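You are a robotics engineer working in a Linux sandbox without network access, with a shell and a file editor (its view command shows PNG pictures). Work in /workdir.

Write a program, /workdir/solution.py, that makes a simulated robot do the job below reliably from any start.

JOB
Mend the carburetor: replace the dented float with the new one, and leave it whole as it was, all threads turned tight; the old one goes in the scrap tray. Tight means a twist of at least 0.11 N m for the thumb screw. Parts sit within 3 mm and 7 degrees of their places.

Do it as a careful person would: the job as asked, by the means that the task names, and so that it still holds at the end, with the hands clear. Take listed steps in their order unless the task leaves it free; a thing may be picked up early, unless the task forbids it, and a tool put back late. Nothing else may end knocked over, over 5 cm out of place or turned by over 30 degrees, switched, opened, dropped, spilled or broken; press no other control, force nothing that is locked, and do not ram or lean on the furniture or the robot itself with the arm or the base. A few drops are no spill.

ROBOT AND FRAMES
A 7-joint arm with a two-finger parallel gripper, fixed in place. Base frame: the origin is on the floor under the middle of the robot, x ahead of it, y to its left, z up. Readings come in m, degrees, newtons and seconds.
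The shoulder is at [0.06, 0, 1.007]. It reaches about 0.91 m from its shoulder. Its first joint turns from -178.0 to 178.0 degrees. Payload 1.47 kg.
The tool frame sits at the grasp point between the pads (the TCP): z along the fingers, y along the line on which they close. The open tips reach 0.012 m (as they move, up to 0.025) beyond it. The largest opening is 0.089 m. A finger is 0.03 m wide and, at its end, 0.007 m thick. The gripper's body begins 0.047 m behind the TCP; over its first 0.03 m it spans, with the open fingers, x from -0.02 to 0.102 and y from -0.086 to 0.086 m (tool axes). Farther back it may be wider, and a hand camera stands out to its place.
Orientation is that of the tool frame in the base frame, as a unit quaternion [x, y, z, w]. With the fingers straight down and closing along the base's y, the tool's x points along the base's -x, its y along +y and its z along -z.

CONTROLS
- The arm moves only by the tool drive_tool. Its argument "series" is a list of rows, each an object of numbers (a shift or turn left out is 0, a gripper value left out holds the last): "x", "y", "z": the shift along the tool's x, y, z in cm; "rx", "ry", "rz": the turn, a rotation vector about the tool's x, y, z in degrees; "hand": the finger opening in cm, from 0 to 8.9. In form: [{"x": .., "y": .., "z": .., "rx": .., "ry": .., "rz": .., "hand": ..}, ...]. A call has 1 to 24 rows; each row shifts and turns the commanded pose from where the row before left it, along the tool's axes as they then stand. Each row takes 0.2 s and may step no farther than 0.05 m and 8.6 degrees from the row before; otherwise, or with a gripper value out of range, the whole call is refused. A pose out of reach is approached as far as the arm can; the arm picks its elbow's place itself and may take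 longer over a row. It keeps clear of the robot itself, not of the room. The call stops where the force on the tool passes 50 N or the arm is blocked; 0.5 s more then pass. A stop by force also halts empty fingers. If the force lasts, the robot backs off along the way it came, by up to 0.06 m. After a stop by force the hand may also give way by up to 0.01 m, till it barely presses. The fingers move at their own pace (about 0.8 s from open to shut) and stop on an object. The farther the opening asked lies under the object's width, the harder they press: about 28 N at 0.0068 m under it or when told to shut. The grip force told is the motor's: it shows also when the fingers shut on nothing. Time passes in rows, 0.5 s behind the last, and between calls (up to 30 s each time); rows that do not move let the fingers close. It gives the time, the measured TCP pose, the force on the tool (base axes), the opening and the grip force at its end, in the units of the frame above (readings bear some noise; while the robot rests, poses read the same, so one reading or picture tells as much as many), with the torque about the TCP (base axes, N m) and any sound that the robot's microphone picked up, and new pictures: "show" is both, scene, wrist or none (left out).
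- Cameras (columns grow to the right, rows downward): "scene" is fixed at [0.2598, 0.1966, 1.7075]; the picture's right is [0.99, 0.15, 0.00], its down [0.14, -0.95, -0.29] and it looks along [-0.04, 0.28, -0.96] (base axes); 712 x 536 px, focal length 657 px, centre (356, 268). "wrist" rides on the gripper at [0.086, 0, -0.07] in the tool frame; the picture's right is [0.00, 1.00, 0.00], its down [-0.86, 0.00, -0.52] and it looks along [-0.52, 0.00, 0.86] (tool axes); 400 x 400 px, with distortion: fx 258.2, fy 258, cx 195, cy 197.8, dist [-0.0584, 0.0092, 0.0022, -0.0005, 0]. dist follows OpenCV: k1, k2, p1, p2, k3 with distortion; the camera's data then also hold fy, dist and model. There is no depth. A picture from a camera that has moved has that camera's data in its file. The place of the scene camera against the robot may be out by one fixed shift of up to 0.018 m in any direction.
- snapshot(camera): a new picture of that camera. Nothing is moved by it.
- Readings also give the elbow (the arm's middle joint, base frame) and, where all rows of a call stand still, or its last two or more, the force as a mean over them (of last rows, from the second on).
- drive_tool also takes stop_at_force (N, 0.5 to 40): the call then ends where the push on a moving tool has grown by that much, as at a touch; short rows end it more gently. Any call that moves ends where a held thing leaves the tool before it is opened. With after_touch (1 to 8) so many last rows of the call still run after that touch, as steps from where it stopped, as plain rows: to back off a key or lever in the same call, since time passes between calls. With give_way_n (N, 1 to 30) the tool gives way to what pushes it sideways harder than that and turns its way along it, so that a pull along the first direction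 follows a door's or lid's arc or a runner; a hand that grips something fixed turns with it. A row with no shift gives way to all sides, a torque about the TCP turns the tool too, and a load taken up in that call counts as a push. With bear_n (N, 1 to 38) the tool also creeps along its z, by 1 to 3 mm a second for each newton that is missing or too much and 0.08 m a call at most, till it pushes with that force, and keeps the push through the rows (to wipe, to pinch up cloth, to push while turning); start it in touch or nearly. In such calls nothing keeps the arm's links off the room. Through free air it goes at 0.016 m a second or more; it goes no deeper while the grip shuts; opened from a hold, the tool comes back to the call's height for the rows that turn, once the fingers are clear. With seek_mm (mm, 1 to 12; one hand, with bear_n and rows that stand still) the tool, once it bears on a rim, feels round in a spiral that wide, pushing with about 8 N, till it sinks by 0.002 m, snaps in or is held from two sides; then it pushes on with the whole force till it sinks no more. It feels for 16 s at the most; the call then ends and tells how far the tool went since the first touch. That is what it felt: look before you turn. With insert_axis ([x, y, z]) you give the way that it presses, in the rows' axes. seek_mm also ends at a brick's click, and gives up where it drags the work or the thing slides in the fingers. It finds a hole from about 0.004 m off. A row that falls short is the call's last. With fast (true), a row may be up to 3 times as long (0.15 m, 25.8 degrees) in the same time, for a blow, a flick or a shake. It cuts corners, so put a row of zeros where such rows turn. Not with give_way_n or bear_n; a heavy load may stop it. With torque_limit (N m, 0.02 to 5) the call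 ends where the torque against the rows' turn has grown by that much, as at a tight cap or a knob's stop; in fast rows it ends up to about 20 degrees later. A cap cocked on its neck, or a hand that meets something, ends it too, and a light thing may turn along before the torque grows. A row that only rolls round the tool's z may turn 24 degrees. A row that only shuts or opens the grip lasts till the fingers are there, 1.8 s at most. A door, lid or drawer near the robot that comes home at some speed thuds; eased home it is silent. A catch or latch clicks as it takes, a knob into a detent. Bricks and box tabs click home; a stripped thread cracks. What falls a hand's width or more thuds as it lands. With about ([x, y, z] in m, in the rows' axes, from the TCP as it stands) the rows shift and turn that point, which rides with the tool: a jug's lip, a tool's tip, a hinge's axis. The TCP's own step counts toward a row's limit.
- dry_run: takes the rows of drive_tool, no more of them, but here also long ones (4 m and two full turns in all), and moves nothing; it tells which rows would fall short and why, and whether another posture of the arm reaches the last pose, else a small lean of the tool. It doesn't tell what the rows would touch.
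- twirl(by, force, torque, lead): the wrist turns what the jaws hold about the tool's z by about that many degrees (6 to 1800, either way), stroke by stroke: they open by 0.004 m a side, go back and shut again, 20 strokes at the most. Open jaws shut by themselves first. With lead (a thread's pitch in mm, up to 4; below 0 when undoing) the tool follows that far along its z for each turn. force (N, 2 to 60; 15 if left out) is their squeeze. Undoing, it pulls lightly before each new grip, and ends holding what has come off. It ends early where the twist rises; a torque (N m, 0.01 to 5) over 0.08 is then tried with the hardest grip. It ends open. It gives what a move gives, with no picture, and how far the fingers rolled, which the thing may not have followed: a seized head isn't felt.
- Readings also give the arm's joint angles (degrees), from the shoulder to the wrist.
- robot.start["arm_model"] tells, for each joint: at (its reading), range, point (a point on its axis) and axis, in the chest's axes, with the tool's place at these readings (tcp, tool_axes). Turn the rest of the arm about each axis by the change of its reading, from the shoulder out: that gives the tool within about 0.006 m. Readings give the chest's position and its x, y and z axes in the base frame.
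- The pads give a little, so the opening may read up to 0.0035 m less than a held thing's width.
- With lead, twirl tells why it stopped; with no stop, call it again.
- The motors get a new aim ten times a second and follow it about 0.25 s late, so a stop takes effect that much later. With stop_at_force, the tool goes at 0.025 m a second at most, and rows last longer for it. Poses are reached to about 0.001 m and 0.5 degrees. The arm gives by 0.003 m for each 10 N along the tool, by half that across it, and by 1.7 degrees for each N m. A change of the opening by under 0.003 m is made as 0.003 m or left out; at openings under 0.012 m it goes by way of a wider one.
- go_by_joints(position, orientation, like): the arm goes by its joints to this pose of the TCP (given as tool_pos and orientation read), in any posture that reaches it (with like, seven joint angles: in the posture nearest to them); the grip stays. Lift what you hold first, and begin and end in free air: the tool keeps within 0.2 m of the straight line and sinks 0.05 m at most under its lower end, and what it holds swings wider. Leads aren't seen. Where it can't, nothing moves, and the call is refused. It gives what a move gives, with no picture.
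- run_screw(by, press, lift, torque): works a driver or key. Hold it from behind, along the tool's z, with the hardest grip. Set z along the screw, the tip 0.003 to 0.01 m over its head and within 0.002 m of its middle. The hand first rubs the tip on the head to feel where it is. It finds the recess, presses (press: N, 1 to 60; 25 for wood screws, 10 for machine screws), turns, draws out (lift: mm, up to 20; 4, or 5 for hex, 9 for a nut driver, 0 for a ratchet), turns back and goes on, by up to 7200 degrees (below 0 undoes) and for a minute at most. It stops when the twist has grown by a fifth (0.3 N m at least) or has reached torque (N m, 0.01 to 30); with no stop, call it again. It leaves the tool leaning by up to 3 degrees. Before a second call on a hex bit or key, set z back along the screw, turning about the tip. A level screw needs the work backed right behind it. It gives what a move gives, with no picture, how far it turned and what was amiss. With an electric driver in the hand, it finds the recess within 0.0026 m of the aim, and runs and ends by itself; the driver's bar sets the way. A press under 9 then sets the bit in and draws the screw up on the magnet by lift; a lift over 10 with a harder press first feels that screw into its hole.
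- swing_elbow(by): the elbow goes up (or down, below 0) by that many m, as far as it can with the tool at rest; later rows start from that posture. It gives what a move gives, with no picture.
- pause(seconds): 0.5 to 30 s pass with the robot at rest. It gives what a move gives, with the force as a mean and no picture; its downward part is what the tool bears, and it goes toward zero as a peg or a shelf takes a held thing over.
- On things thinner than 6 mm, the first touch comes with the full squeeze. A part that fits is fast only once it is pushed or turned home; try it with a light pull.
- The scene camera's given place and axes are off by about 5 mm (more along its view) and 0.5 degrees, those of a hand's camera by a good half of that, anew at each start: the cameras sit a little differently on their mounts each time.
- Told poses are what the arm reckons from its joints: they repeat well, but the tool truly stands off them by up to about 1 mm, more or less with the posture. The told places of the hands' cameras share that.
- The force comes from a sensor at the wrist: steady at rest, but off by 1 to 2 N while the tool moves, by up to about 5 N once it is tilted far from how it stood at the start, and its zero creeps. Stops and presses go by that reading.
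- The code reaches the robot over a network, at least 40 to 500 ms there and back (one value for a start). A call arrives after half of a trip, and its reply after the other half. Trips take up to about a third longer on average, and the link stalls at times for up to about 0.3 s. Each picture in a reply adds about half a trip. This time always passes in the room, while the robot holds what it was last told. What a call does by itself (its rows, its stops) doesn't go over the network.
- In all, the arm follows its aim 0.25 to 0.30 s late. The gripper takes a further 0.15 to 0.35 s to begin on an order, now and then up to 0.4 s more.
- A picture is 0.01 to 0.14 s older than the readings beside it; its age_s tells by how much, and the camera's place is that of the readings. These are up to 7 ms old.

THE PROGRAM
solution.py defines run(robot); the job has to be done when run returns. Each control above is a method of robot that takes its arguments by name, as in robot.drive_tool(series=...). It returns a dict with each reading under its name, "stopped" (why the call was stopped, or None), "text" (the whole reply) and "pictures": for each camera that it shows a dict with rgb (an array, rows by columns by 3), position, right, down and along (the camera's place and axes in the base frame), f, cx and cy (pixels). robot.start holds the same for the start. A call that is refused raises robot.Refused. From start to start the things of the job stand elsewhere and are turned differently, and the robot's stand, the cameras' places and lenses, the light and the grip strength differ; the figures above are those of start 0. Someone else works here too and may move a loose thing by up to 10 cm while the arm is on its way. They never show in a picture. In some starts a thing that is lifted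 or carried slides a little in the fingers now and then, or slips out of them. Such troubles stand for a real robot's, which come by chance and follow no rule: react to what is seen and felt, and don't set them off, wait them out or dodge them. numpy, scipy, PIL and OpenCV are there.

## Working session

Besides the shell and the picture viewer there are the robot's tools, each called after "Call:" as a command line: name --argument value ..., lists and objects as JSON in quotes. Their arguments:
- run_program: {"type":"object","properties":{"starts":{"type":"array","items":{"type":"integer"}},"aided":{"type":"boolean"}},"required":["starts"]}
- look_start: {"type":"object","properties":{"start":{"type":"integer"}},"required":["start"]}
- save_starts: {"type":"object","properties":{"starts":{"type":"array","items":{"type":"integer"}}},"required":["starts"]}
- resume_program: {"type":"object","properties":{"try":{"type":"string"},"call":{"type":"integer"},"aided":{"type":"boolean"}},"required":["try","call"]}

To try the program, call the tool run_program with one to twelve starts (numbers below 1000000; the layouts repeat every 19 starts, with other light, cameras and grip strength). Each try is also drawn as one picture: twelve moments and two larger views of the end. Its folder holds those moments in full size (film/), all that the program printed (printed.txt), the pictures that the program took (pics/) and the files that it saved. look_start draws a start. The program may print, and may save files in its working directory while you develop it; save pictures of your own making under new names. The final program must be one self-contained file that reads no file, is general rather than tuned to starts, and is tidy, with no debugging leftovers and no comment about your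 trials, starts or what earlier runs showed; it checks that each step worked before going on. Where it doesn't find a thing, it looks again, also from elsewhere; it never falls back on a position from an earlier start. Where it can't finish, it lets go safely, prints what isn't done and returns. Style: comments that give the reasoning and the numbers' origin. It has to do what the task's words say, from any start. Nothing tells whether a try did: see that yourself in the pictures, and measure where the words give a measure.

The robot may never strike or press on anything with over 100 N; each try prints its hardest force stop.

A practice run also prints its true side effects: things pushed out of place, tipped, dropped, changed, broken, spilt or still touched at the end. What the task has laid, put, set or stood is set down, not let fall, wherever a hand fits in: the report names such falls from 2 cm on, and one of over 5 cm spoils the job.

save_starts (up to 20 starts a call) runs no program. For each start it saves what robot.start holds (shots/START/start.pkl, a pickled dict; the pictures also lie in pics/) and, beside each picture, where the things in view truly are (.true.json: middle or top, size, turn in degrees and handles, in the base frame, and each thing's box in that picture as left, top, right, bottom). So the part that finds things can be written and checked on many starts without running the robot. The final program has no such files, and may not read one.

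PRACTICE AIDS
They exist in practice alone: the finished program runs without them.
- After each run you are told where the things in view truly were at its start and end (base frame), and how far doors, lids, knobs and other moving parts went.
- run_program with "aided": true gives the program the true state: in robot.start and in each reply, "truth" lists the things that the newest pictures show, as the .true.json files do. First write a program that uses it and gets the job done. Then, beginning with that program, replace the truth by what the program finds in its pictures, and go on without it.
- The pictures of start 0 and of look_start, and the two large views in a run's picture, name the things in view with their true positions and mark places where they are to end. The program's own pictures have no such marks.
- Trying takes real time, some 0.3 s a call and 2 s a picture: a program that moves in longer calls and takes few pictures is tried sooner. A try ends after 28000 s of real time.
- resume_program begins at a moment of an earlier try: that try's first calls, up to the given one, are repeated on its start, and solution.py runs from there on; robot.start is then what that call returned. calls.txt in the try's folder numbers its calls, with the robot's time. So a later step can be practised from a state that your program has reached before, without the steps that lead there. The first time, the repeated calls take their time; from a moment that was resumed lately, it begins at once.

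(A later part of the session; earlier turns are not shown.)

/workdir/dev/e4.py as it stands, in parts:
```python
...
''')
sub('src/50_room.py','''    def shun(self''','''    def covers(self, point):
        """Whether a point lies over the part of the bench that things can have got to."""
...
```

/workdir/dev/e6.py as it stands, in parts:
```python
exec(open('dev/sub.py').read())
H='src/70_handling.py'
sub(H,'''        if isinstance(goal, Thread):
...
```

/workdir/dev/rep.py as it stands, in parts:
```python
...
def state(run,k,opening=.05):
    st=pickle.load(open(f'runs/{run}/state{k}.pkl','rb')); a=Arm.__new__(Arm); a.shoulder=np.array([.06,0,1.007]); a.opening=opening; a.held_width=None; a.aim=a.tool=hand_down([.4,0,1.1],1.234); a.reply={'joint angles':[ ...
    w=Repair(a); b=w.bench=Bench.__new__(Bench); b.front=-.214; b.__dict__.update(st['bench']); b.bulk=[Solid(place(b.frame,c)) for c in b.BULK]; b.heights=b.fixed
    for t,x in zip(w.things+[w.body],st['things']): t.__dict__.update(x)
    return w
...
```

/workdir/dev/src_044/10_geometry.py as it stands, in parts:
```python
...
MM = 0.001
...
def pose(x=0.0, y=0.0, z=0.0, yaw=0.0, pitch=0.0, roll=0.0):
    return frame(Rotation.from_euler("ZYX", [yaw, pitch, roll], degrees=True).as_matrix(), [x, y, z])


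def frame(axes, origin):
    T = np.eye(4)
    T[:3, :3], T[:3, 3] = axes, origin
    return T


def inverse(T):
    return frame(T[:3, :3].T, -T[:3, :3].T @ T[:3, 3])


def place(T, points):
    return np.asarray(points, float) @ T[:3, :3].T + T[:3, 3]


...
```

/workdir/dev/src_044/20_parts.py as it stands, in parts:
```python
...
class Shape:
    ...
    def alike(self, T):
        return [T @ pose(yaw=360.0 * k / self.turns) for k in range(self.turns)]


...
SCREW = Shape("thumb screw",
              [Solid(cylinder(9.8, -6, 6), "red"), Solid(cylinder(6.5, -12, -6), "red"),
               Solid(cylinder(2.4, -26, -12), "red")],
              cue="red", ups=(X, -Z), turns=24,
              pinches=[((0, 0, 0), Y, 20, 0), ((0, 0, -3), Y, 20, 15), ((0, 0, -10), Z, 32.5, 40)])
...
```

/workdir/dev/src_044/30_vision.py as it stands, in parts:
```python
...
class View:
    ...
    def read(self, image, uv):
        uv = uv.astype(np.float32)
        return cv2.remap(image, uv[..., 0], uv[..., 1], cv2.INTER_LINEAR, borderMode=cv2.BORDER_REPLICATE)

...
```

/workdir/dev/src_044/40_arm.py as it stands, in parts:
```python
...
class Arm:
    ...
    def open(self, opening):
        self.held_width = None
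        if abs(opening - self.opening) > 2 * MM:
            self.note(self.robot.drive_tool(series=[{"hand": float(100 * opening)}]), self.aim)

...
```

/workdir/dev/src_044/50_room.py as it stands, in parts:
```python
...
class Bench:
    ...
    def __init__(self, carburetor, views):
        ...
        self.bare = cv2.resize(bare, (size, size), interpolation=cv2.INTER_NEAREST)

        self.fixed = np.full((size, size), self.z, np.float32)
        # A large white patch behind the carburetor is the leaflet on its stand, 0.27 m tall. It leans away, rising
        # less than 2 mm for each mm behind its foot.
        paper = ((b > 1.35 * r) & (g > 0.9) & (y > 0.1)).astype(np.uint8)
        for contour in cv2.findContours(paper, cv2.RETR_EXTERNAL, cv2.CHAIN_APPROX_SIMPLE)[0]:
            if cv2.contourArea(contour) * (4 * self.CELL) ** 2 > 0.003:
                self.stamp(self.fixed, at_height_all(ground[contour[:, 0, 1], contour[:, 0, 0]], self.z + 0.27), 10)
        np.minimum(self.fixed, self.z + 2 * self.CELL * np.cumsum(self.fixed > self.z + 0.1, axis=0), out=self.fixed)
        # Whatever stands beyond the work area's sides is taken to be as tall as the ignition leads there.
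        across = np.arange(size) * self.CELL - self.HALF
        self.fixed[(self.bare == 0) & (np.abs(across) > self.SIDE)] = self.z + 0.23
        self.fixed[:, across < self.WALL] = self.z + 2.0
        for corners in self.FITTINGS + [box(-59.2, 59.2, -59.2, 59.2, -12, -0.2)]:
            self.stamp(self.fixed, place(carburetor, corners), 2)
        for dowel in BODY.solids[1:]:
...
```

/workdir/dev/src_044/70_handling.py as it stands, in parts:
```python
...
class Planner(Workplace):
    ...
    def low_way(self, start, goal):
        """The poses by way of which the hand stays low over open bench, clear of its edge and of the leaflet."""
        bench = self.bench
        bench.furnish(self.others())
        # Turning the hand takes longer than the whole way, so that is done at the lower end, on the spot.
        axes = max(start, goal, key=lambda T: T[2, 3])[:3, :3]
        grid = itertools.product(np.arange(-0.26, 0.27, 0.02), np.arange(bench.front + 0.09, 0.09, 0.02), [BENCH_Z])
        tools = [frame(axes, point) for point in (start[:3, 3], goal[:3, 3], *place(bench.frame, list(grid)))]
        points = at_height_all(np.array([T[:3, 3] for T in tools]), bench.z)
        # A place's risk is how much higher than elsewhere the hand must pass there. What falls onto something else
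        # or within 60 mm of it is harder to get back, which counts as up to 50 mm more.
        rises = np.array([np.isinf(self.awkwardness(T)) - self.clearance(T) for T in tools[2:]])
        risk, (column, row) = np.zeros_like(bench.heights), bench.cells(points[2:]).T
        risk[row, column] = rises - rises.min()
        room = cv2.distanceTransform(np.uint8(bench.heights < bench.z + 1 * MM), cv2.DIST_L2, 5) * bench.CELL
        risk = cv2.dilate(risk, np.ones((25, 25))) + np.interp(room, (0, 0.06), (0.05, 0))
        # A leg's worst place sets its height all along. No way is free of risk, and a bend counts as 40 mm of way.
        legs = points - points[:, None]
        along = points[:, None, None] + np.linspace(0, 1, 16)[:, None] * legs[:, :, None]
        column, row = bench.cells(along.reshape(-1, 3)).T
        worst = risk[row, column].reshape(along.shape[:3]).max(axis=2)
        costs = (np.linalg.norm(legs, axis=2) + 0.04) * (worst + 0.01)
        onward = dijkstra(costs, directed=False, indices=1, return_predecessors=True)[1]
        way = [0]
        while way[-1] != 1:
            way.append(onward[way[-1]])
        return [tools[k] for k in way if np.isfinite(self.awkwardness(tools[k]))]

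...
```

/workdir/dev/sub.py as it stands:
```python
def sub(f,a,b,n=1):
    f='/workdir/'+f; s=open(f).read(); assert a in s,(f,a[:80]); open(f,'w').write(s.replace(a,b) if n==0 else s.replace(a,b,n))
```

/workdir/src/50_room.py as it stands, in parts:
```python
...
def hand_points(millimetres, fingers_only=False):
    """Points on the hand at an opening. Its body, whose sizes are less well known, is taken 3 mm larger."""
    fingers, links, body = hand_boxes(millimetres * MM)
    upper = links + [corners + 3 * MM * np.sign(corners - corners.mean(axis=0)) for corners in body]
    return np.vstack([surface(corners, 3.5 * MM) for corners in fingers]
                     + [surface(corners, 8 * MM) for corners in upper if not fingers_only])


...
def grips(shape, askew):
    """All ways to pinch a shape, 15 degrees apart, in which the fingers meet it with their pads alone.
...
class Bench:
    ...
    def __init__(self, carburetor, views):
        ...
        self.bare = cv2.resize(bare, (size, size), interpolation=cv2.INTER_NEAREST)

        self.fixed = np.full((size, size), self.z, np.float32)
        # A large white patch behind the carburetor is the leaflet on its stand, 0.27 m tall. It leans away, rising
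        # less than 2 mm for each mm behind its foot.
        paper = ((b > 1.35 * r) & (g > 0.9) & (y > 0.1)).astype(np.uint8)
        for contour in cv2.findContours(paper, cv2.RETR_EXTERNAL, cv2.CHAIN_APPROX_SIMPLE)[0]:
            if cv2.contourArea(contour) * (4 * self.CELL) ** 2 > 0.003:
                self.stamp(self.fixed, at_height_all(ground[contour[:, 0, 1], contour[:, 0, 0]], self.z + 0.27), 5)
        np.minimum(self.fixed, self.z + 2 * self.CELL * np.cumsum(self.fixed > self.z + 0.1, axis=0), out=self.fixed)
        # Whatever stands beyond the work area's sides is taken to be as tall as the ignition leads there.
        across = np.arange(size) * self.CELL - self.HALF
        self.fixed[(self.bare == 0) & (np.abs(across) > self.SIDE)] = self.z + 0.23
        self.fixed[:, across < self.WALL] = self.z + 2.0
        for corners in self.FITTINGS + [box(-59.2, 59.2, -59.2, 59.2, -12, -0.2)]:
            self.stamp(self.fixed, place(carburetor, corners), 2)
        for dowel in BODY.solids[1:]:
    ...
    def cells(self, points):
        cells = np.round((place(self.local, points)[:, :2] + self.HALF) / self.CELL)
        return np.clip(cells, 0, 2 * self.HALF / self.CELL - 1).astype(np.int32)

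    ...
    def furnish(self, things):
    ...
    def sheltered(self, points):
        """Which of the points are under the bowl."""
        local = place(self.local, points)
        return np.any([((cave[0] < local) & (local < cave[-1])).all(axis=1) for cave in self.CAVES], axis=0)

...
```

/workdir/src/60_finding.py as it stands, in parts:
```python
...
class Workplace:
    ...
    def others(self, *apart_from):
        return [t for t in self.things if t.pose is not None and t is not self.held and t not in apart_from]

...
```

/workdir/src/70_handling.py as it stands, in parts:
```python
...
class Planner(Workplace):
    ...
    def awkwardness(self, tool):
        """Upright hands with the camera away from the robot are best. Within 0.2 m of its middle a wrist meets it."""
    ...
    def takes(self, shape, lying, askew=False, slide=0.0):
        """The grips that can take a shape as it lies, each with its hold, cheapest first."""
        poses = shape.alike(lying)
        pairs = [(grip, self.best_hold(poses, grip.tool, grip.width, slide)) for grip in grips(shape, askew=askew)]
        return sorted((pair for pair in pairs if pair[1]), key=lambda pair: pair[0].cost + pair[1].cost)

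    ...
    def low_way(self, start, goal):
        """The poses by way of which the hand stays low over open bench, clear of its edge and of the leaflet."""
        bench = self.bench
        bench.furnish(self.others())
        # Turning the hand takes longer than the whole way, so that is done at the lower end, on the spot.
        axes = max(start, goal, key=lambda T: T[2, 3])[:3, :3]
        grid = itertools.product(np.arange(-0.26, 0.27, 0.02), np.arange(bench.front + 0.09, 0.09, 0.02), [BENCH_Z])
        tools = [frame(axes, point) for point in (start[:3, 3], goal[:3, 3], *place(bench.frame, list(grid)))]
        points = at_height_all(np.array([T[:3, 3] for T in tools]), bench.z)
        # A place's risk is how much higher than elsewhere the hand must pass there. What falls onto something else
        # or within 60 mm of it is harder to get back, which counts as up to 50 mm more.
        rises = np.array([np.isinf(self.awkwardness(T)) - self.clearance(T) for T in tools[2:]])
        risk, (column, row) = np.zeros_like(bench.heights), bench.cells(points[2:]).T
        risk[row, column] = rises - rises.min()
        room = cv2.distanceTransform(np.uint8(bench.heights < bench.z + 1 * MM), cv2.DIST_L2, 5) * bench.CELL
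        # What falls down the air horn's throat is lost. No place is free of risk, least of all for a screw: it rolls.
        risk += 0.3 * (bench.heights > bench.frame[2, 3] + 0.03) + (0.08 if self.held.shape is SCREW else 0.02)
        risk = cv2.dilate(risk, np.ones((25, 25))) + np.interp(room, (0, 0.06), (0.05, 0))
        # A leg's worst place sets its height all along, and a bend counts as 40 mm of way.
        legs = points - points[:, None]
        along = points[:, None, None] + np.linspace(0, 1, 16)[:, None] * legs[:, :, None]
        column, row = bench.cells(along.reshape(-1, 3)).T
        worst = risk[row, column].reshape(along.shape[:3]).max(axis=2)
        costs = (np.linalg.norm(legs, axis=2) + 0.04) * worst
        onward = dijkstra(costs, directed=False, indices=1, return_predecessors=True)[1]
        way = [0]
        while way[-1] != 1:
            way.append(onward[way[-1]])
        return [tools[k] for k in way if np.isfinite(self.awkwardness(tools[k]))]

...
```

```bash
cd /workdir && cat > /tmp/d.py <<'EOF'
import sys,time,warnings; warnings.simplefilter('ignore'); args=sys.argv[1:]; sys.argv=['x']
exec(open('dev/rep.py').read())
w=state('044_start115',1); t=w.screws[0]; b=w.bench
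print(len(grips(SCREW,False)),len(grips(SCREW,True)), b.CAVES[0][[0,-1]])
for x,y,z,yaw in [(62,-22,-98,0),(50,-25,-98,180),(0,-60,-105,90)]:
    t.pose=b.frame@pose(x*MM,y*MM,z*MM,yaw=yaw,pitch=-90); b.furnish(w.others(t))
    for slide in (0,.02,.04):
        t0=time.time(); T=w.takes(SCREW,t.pose,False,slide); print(x,y,yaw,slide,len(T),round(time.time()-t0,1))
    # best candidates by number of offending points
    C=[]
    for g in grips(SCREW,False):
        for P in SCREW.alike(t.pose)[::1]:
            tool=P@g.tool
            if not np.isfinite(w.awkwardness(tool)): continue
            pts=place(tool,hand_points(int(round(g.width/MM))+5)); pts=pts[~b.sheltered(pts)]; c,r=b.cells(pts).T; bad=pts[:,2]-b.heights[r,c]<1.5*MM
            C.append((bad.sum(),tool,place(b.local,pts[bad])*1000,place(inverse(tool),pts[bad])*1000))
    for n,tool,B,H in sorted(C,key=lambda c:c[0])[:4]:
        L=b.local@tool; print(n,np.round(L[:3,3]*1000),np.round(Rotation.from_matrix(L[:3,:3]).as_euler('ZYX',degrees=True)),*( [np.round(B.min(0)),np.round(B.max(0)),np.round(H.min(0)),np.round(H.max(0))] if n else []))
EOF
OMP_NUM_THREADS=1 timeout 560 python3 -u /tmp/d.py
```

```text
2160 1728 [[-0.06 -0.06 -0.11]
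 [ 0.06 -0.01 -0.05]]
62 -22 0 0 0 7.7
62 -22 0 0.02 0 6.8
62 -22 0 0.04 0 7.4
58 [ 72. -37. -80.] [  90.  -60. -180.] [ 11. -89. -79.] [60. -8.  6.] [ 11. -60. -74.] [ 69. -12.  24.]
58 [ 72. -37. -80.] [  90.  -60. -180.] [ 11. -89. -79.] [60. -8.  6.] [ 11. -60. -74.] [ 69. -12.  24.]
58 [ 72. -37. -80.] [  90.  -60. -180.] [ 11. -89. -79.] [60. -8.  6.] [ 11. -60. -74.] [ 69. -12.  24.]
58 [ 72. -37. -80.] [  90.  -60. -180.] [ 11. -89. -79.] [60. -8.  6.] [ 11. -60. -74.] [ 69. -12.  24.]
50 -25 180 0 0 4.5
50 -25 180 0.02 0 4.5
50 -25 180 0.04 0 5.0
110 [ 60. -36. -80.] [-153.  -38.  141.] [  37.  -62. -114.] [65. -1.  4.] [-15. -27. -52.] [77. 42. 25.]
110 [ 60. -36. -80.] [-153.  -38.  141.] [  37.  -62. -114.] [65. -1.  4.] [-15. -26. -52.] [77. 43. 25.]
123 [ 60. -36. -80.] [  27.   38. -141.] [  43.  -51. -132.] [183.  -1. -37.] [-17. -43. -67.] [107.  27.  25.]
123 [ 60. -36. -80.] [  27.   38. -141.] [  43.  -51. -132.] [183.  -1. -37.] [-17. -42. -67.] [107.  27.  25.]
0 -60 90 0 0 3.1
0 -60 90 0.02 0 3.1
0 -60 90 0.04 0 2.9
68 [  6. -70. -84.] [  75.  -43. -159.] [  -1.  -89. -117.] [ 58. -31.  21.] [-15. -27. -59.] [99. 27. 25.]
68 [  6. -70. -84.] [  75.  -43. -159.] [  -1.  -89. -117.] [ 58. -31.  21.] [-15. -27. -59.] [99. 27. 25.]
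83 [  6. -67. -84.] [  75.  -43. -159.] [  -3.  -86. -117.] [ 58. -28.  21.] [-15. -27. -59.] [99. 27. 25.]
83 [  6. -67. -84.] [  75.  -43. -159.] [  -3.  -86. -117.] [ 58. -28.  21.] [-15. -27. -59.] [99. 27. 25.]
```

```bash
cd /workdir && cp -r src dev/src_cave && cp dev/src_044/* src/ && cat > /tmp/e.py <<'EOF'
exec(open('dev/sub.py').read())
sub('src/50_room.py',"self.z + 0.27), 10)","self.z + 0.27), 5)")
sub('src/70_handling.py','''        risk = cv2.dilate(risk, np.ones((25, 25))) + np.interp(room, (0, 0.06), (0.05, 0))
        # A leg's worst place sets its height all along. No way is free of risk, and a bend counts as 40 mm of way.
''','''        # What falls down the air horn's throat is lost. No place is free of risk, least of all for a screw: it rolls.
        risk += 0.3 * (bench.heights > bench.frame[2, 3] + 0.03) + (0.08 if self.held.shape is SCREW else 0.02)
        risk = cv2.dilate(risk, np.ones((25, 25))) + np.interp(room, (0, 0.06), (0.05, 0))
        # A leg's worst place sets its height all along, and a bend counts as 40 mm of way.
''')
sub('src/70_handling.py',"(np.linalg.norm(legs, axis=2) + 0.04) * (worst + 0.01)","(np.linalg.norm(legs, axis=2) + 0.04) * worst")
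EOF
python3 /tmp/e.py; awk 'length>120' src/*.py; dev/build.sh && OMP_NUM_THREADS=1 timeout 100 python3 -u dev/t41.py "['044_start124','044_start127']"; dev/build.sh final; grep -n "open(\|pickle\|truth\|_log\|print(" solution.py | grep -v "arm.open\|def open"; python3 -c "import ast;ast.parse(open('solution.py').read())"
```

```text
2351 lines
24 1 thumb screw (50,-40,h129,y-60) (50,-40,h136,y-60) (120,0,h119,y-60) (120,0,h68,y-60) (190,95,h52,y-60) (190,95,h52,y-90) 0.4s
2205 lines
2192:                print(f"While withdrawing: {trouble}.")
2203:        print(f"Stopped: {trouble}. Not done: {'; '.join(name for name, _ in steps)}.")
Traceback (most recent call last):
  File "/workdir/dev/t41.py", line 8, in <module>
    w=state(run,k); nxt=state(run,k+1)
                        ~~~~~^^^^^^^^^
  File "<string>", line 12, in state
FileNotFoundError: [Errno 2] No such file or directory: 'runs/044_start124/state3.pkl'
```

Call:
run_program --starts '[129,130]'

```text
start 129: the program ran to its end; ended at 2230 s after 1086 calls; force stops 0; side effects: pressed on wallx+ with the arm or base; picture: runs/045_start129/film.png
truly, at the start (base frame, m): new float middle [0.318, -0.27, 0.73], turned 92.0 degrees; air horn middle [0.466, -0.12, 0.854], turned -90.0 degrees; thumb screw middle [0.426, -0.07, 0.843], turned -90.0 degrees; thumb screw middle [0.426, -0.17, 0.843], turned -90.0 degrees; scrap top [0.517, 0.057, 0.724], turned -82.0 degrees; screw block middle [0.56, -0.29, 0.729], turned -90.0 degrees; leaflet middle [0.756, -0.132, 0.853], turned -83.0 degrees
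truly, at the end (base frame, m): new float middle [0.439, -0.121, 0.816], turned -90.0 degrees; bowl baffle middle [0.442, -0.121, 0.84], turned -90.0 degrees; air horn middle [0.515, -0.263, 0.78], turned 26.0 degrees; thumb screw middle [0.56, -0.314, 0.74], turned 60.0 degrees; screw block middle [0.562, -0.292, 0.729], turned -92.0 degrees; scrap tray middle [0.517, 0.057, 0.734], turned -82.0 degrees; leaflet middle [0.756, -0.132, 0.853], turned -83.0 degrees; coil lead middle [0.492, -0.524, 0.816]
Stopped: the arm met something. Not done: put the air horn back; tighten the first screw; tighten the second screw; see that the dented float is still in the tray.
While withdrawing: the arm met something.
While withdrawing: the arm met something.
While withdrawing: the arm met something.

start 130: the program ran to its end; ended at 1785 s after 822 calls; force stops 0; side effects: none; picture: runs/045_start130/film.png
truly, at the start (base frame, m): new float middle [0.428, -0.059, 0.73], turned 38.0 degrees; air horn middle [0.466, 0.08, 0.854], turned -90.0 degrees; thumb screw middle [0.426, 0.13, 0.843], turned -90.0 degrees; thumb screw middle [0.426, 0.03, 0.843], turned -90.0 degrees; scrap top [0.523, 0.29, 0.724], turned -63.0 degrees
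truly, at the end (base frame, m): air horn middle [0.466, 0.08, 0.854], turned -90.0 degrees; thumb screw middle [0.426, 0.13, 0.843], turned 166.0 degrees; thumb screw middle [0.426, 0.03, 0.843], turned -30.0 degrees; dented float middle [0.528, 0.295, 0.734], turned -62.0 degrees; scrap top [0.523, 0.29, 0.724], turned -63.0 degrees; screw block middle [0.561, -0.089, 0.729], turned -89.0 degrees; scrap tray middle [0.523, 0.29, 0.734], turned -63.0 degrees; leaflet middle [0.8, 0.144, 0.853], turned -97.0 degrees
```

View /workdir/runs/045_start129/film.png

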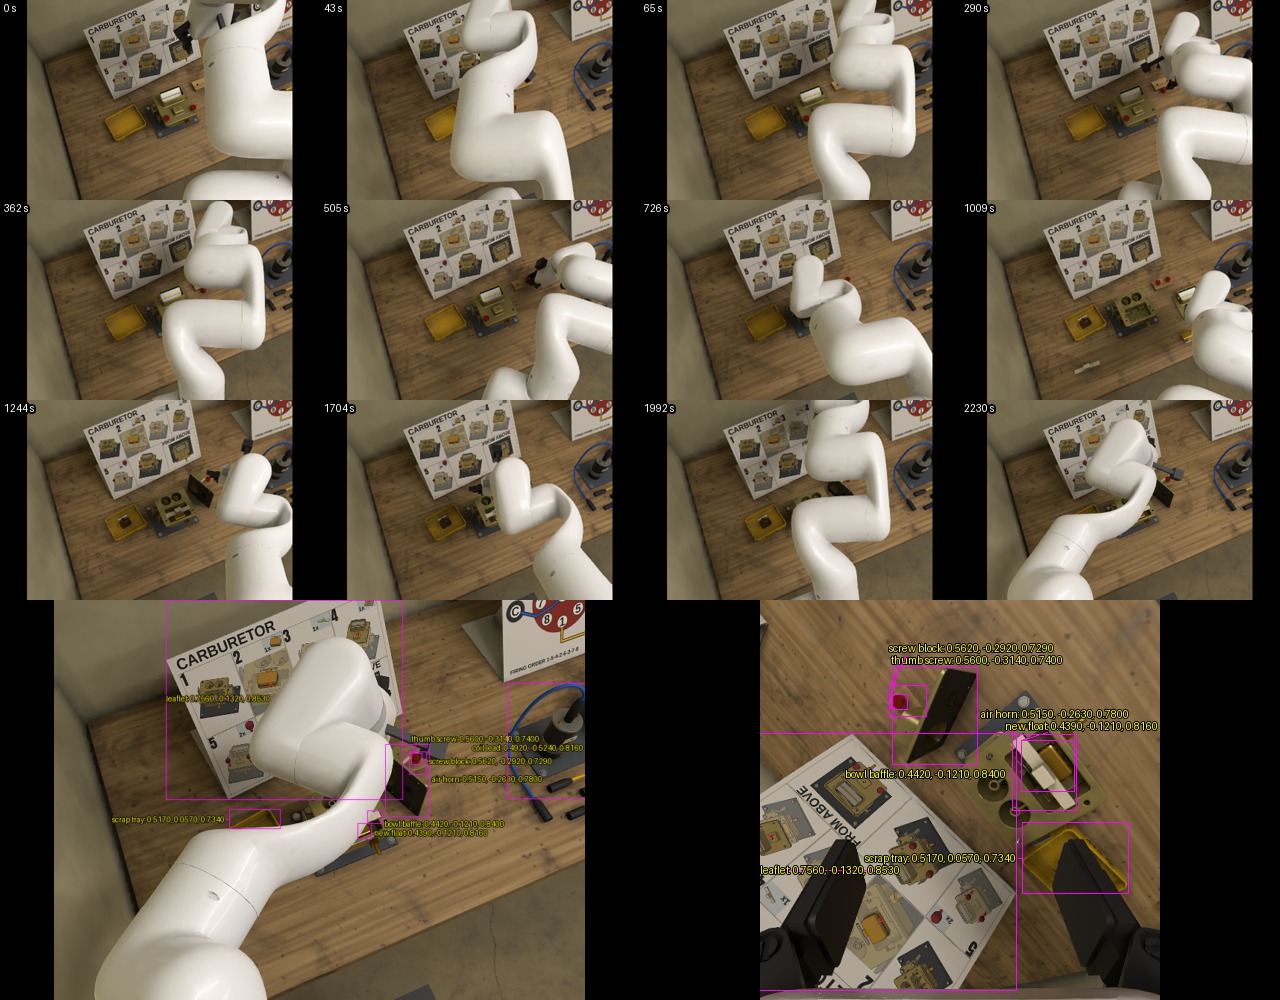

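```bash
cd /workdir; ls runs/045_start129 runs/045_start129/film; ls runs/045_start129/pics | wc -l; grep -n "go_by\|twirl" runs/045_start129/calls.txt | tr '\n' ';'; echo; tail -70 runs/045_start129/calls.txt | tr '\n' ';'
```

```text
runs/045_start129:
calls.txt
film
film.png
pics
printed.txt
solution.py

runs/045_start129/film:
00_0s.png
01_43s.png
02_65s.png
03_290s.png
04_362s.png
05_505s.png
06_726s.png
07_1009s.png
08_1244s.png
09_1704s.png
10_1992s.png
11_2230s.png
522
2:2 4.8 s go_by_joints;24:24 46.1 s go_by_joints;46:46 148.0 s twirl;48:48 225.4 s twirl;50:50 259.2 s twirl;208:208 609.4 s twirl;210:210 686.5 s twirl;212:212 721.2 s twirl;397:397 974.1 s go_by_joints;446:446 1068.0 s go_by_joints;527:527 1179.5 s go_by_joints;551:551 1226.8 s go_by_joints;590:590 1305.9 s go_by_joints;641:641 1414.8 s go_by_joints;720:720 1536.0 s go_by_joints;780:780 1647.9 s go_by_joints;837:837 1756.9 s go_by_joints;909:909 1899.0 s go_by_joints;1012:1012 2082.6 s go_by_joints;
1017 2091.9 s dry_run;1018 2095.2 s drive_tool;1019 2096.1 s drive_tool;1020 2097.3 s dry_run;1021 2100.8 s drive_tool;1022 2101.6 s drive_tool;1023 2101.9 s dry_run;1024 2106.4 s drive_tool;1025 2107.3 s drive_tool;1026 2111.6 s dry_run;1027 2114.7 s drive_tool;1028 2115.6 s drive_tool;1029 2119.0 s dry_run;1030 2119.8 s drive_tool;1031 2120.7 s drive_tool;1032 2121.9 s dry_run;1033 2125.0 s drive_tool;1034 2125.9 s drive_tool;1035 2126.3 s dry_run;1036 2130.8 s drive_tool;1037 2131.7 s drive_tool;1038 2136.3 s dry_run;1039 2139.9 s drive_tool;1040 2140.8 s drive_tool;1041 2142.0 s dry_run;1042 2144.7 s drive_tool;1043 2145.6 s drive_tool;1044 2145.8 s dry_run;1045 2150.3 s drive_tool;1046 2151.2 s drive_tool;1047 2155.7 s dry_run;1048 2158.5 s drive_tool;1049 2159.4 s drive_tool;1050 2162.8 s dry_run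;1051 2164.2 s drive_tool;1052 2165.1 s drive_tool;1053 2166.3 s dry_run;1054 2169.8 s drive_tool;1055 2170.7 s drive_tool;1056 2170.9 s dry_run;1057 2175.4 s drive_tool;1058 2176.3 s drive_tool;1059 2180.9 s dry_run;1060 2184.2 s drive_tool;1061 2185.9 s drive_tool;1062 2187.1 s dry_run;1063 2187.2 s dry_run;1064 2187.4 s dry_run;1065 2191.7 s drive_tool;1066 2191.9 s dry_run;1067 2192.0 s dry_run;1068 2194.3 s drive_tool;1069 2195.2 s drive_tool;1070 2195.5 s dry_run;1071 2195.7 s dry_run;1072 2195.8 s dry_run;1073 2196.0 s dry_run;1074 2196.2 s dry_run;1075 2201.8 s drive_tool;1076 2202.7 s drive_tool;1077 2210.7 s drive_tool;1078 2214.4 s drive_tool;1079 2216.9 s drive_tool;1080 2218.8 s drive_tool;1081 2220.7 s drive_tool;1082 2222.6 s drive_tool;1083 2224.4 s drive_tool;1084 2226.3 s drive_tool;1085 2228.1 s drive_tool;1086 2230.0 s drive_tool;
```

```bash
cd /workdir; wc -l src/*.py; ls runs | tail -8; ls runs/045_start129 | head; cat runs/045_start129/printed.txt
```

```text
     7 src/00_head.py
   140 src/10_geometry.py
   176 src/20_parts.py
   398 src/30_vision.py
   193 src/40_arm.py
   209 src/50_room.py
   354 src/60_finding.py
   640 src/70_handling.py
    74 src/80_job.py
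  2191 total
044_start123
044_start124
044_start125
044_start126
044_start127
044_start128
045_start129
045_start130
calls.txt
film
film.png
pics
printed.txt
solution.py
Stopped: the arm met something. Not done: put the air horn back; tighten the first screw; tighten the second screw; see that the dented float is still in the tray.
While withdrawing: the arm met something.
While withdrawing: the arm met something.
While withdrawing: the arm met something.
```

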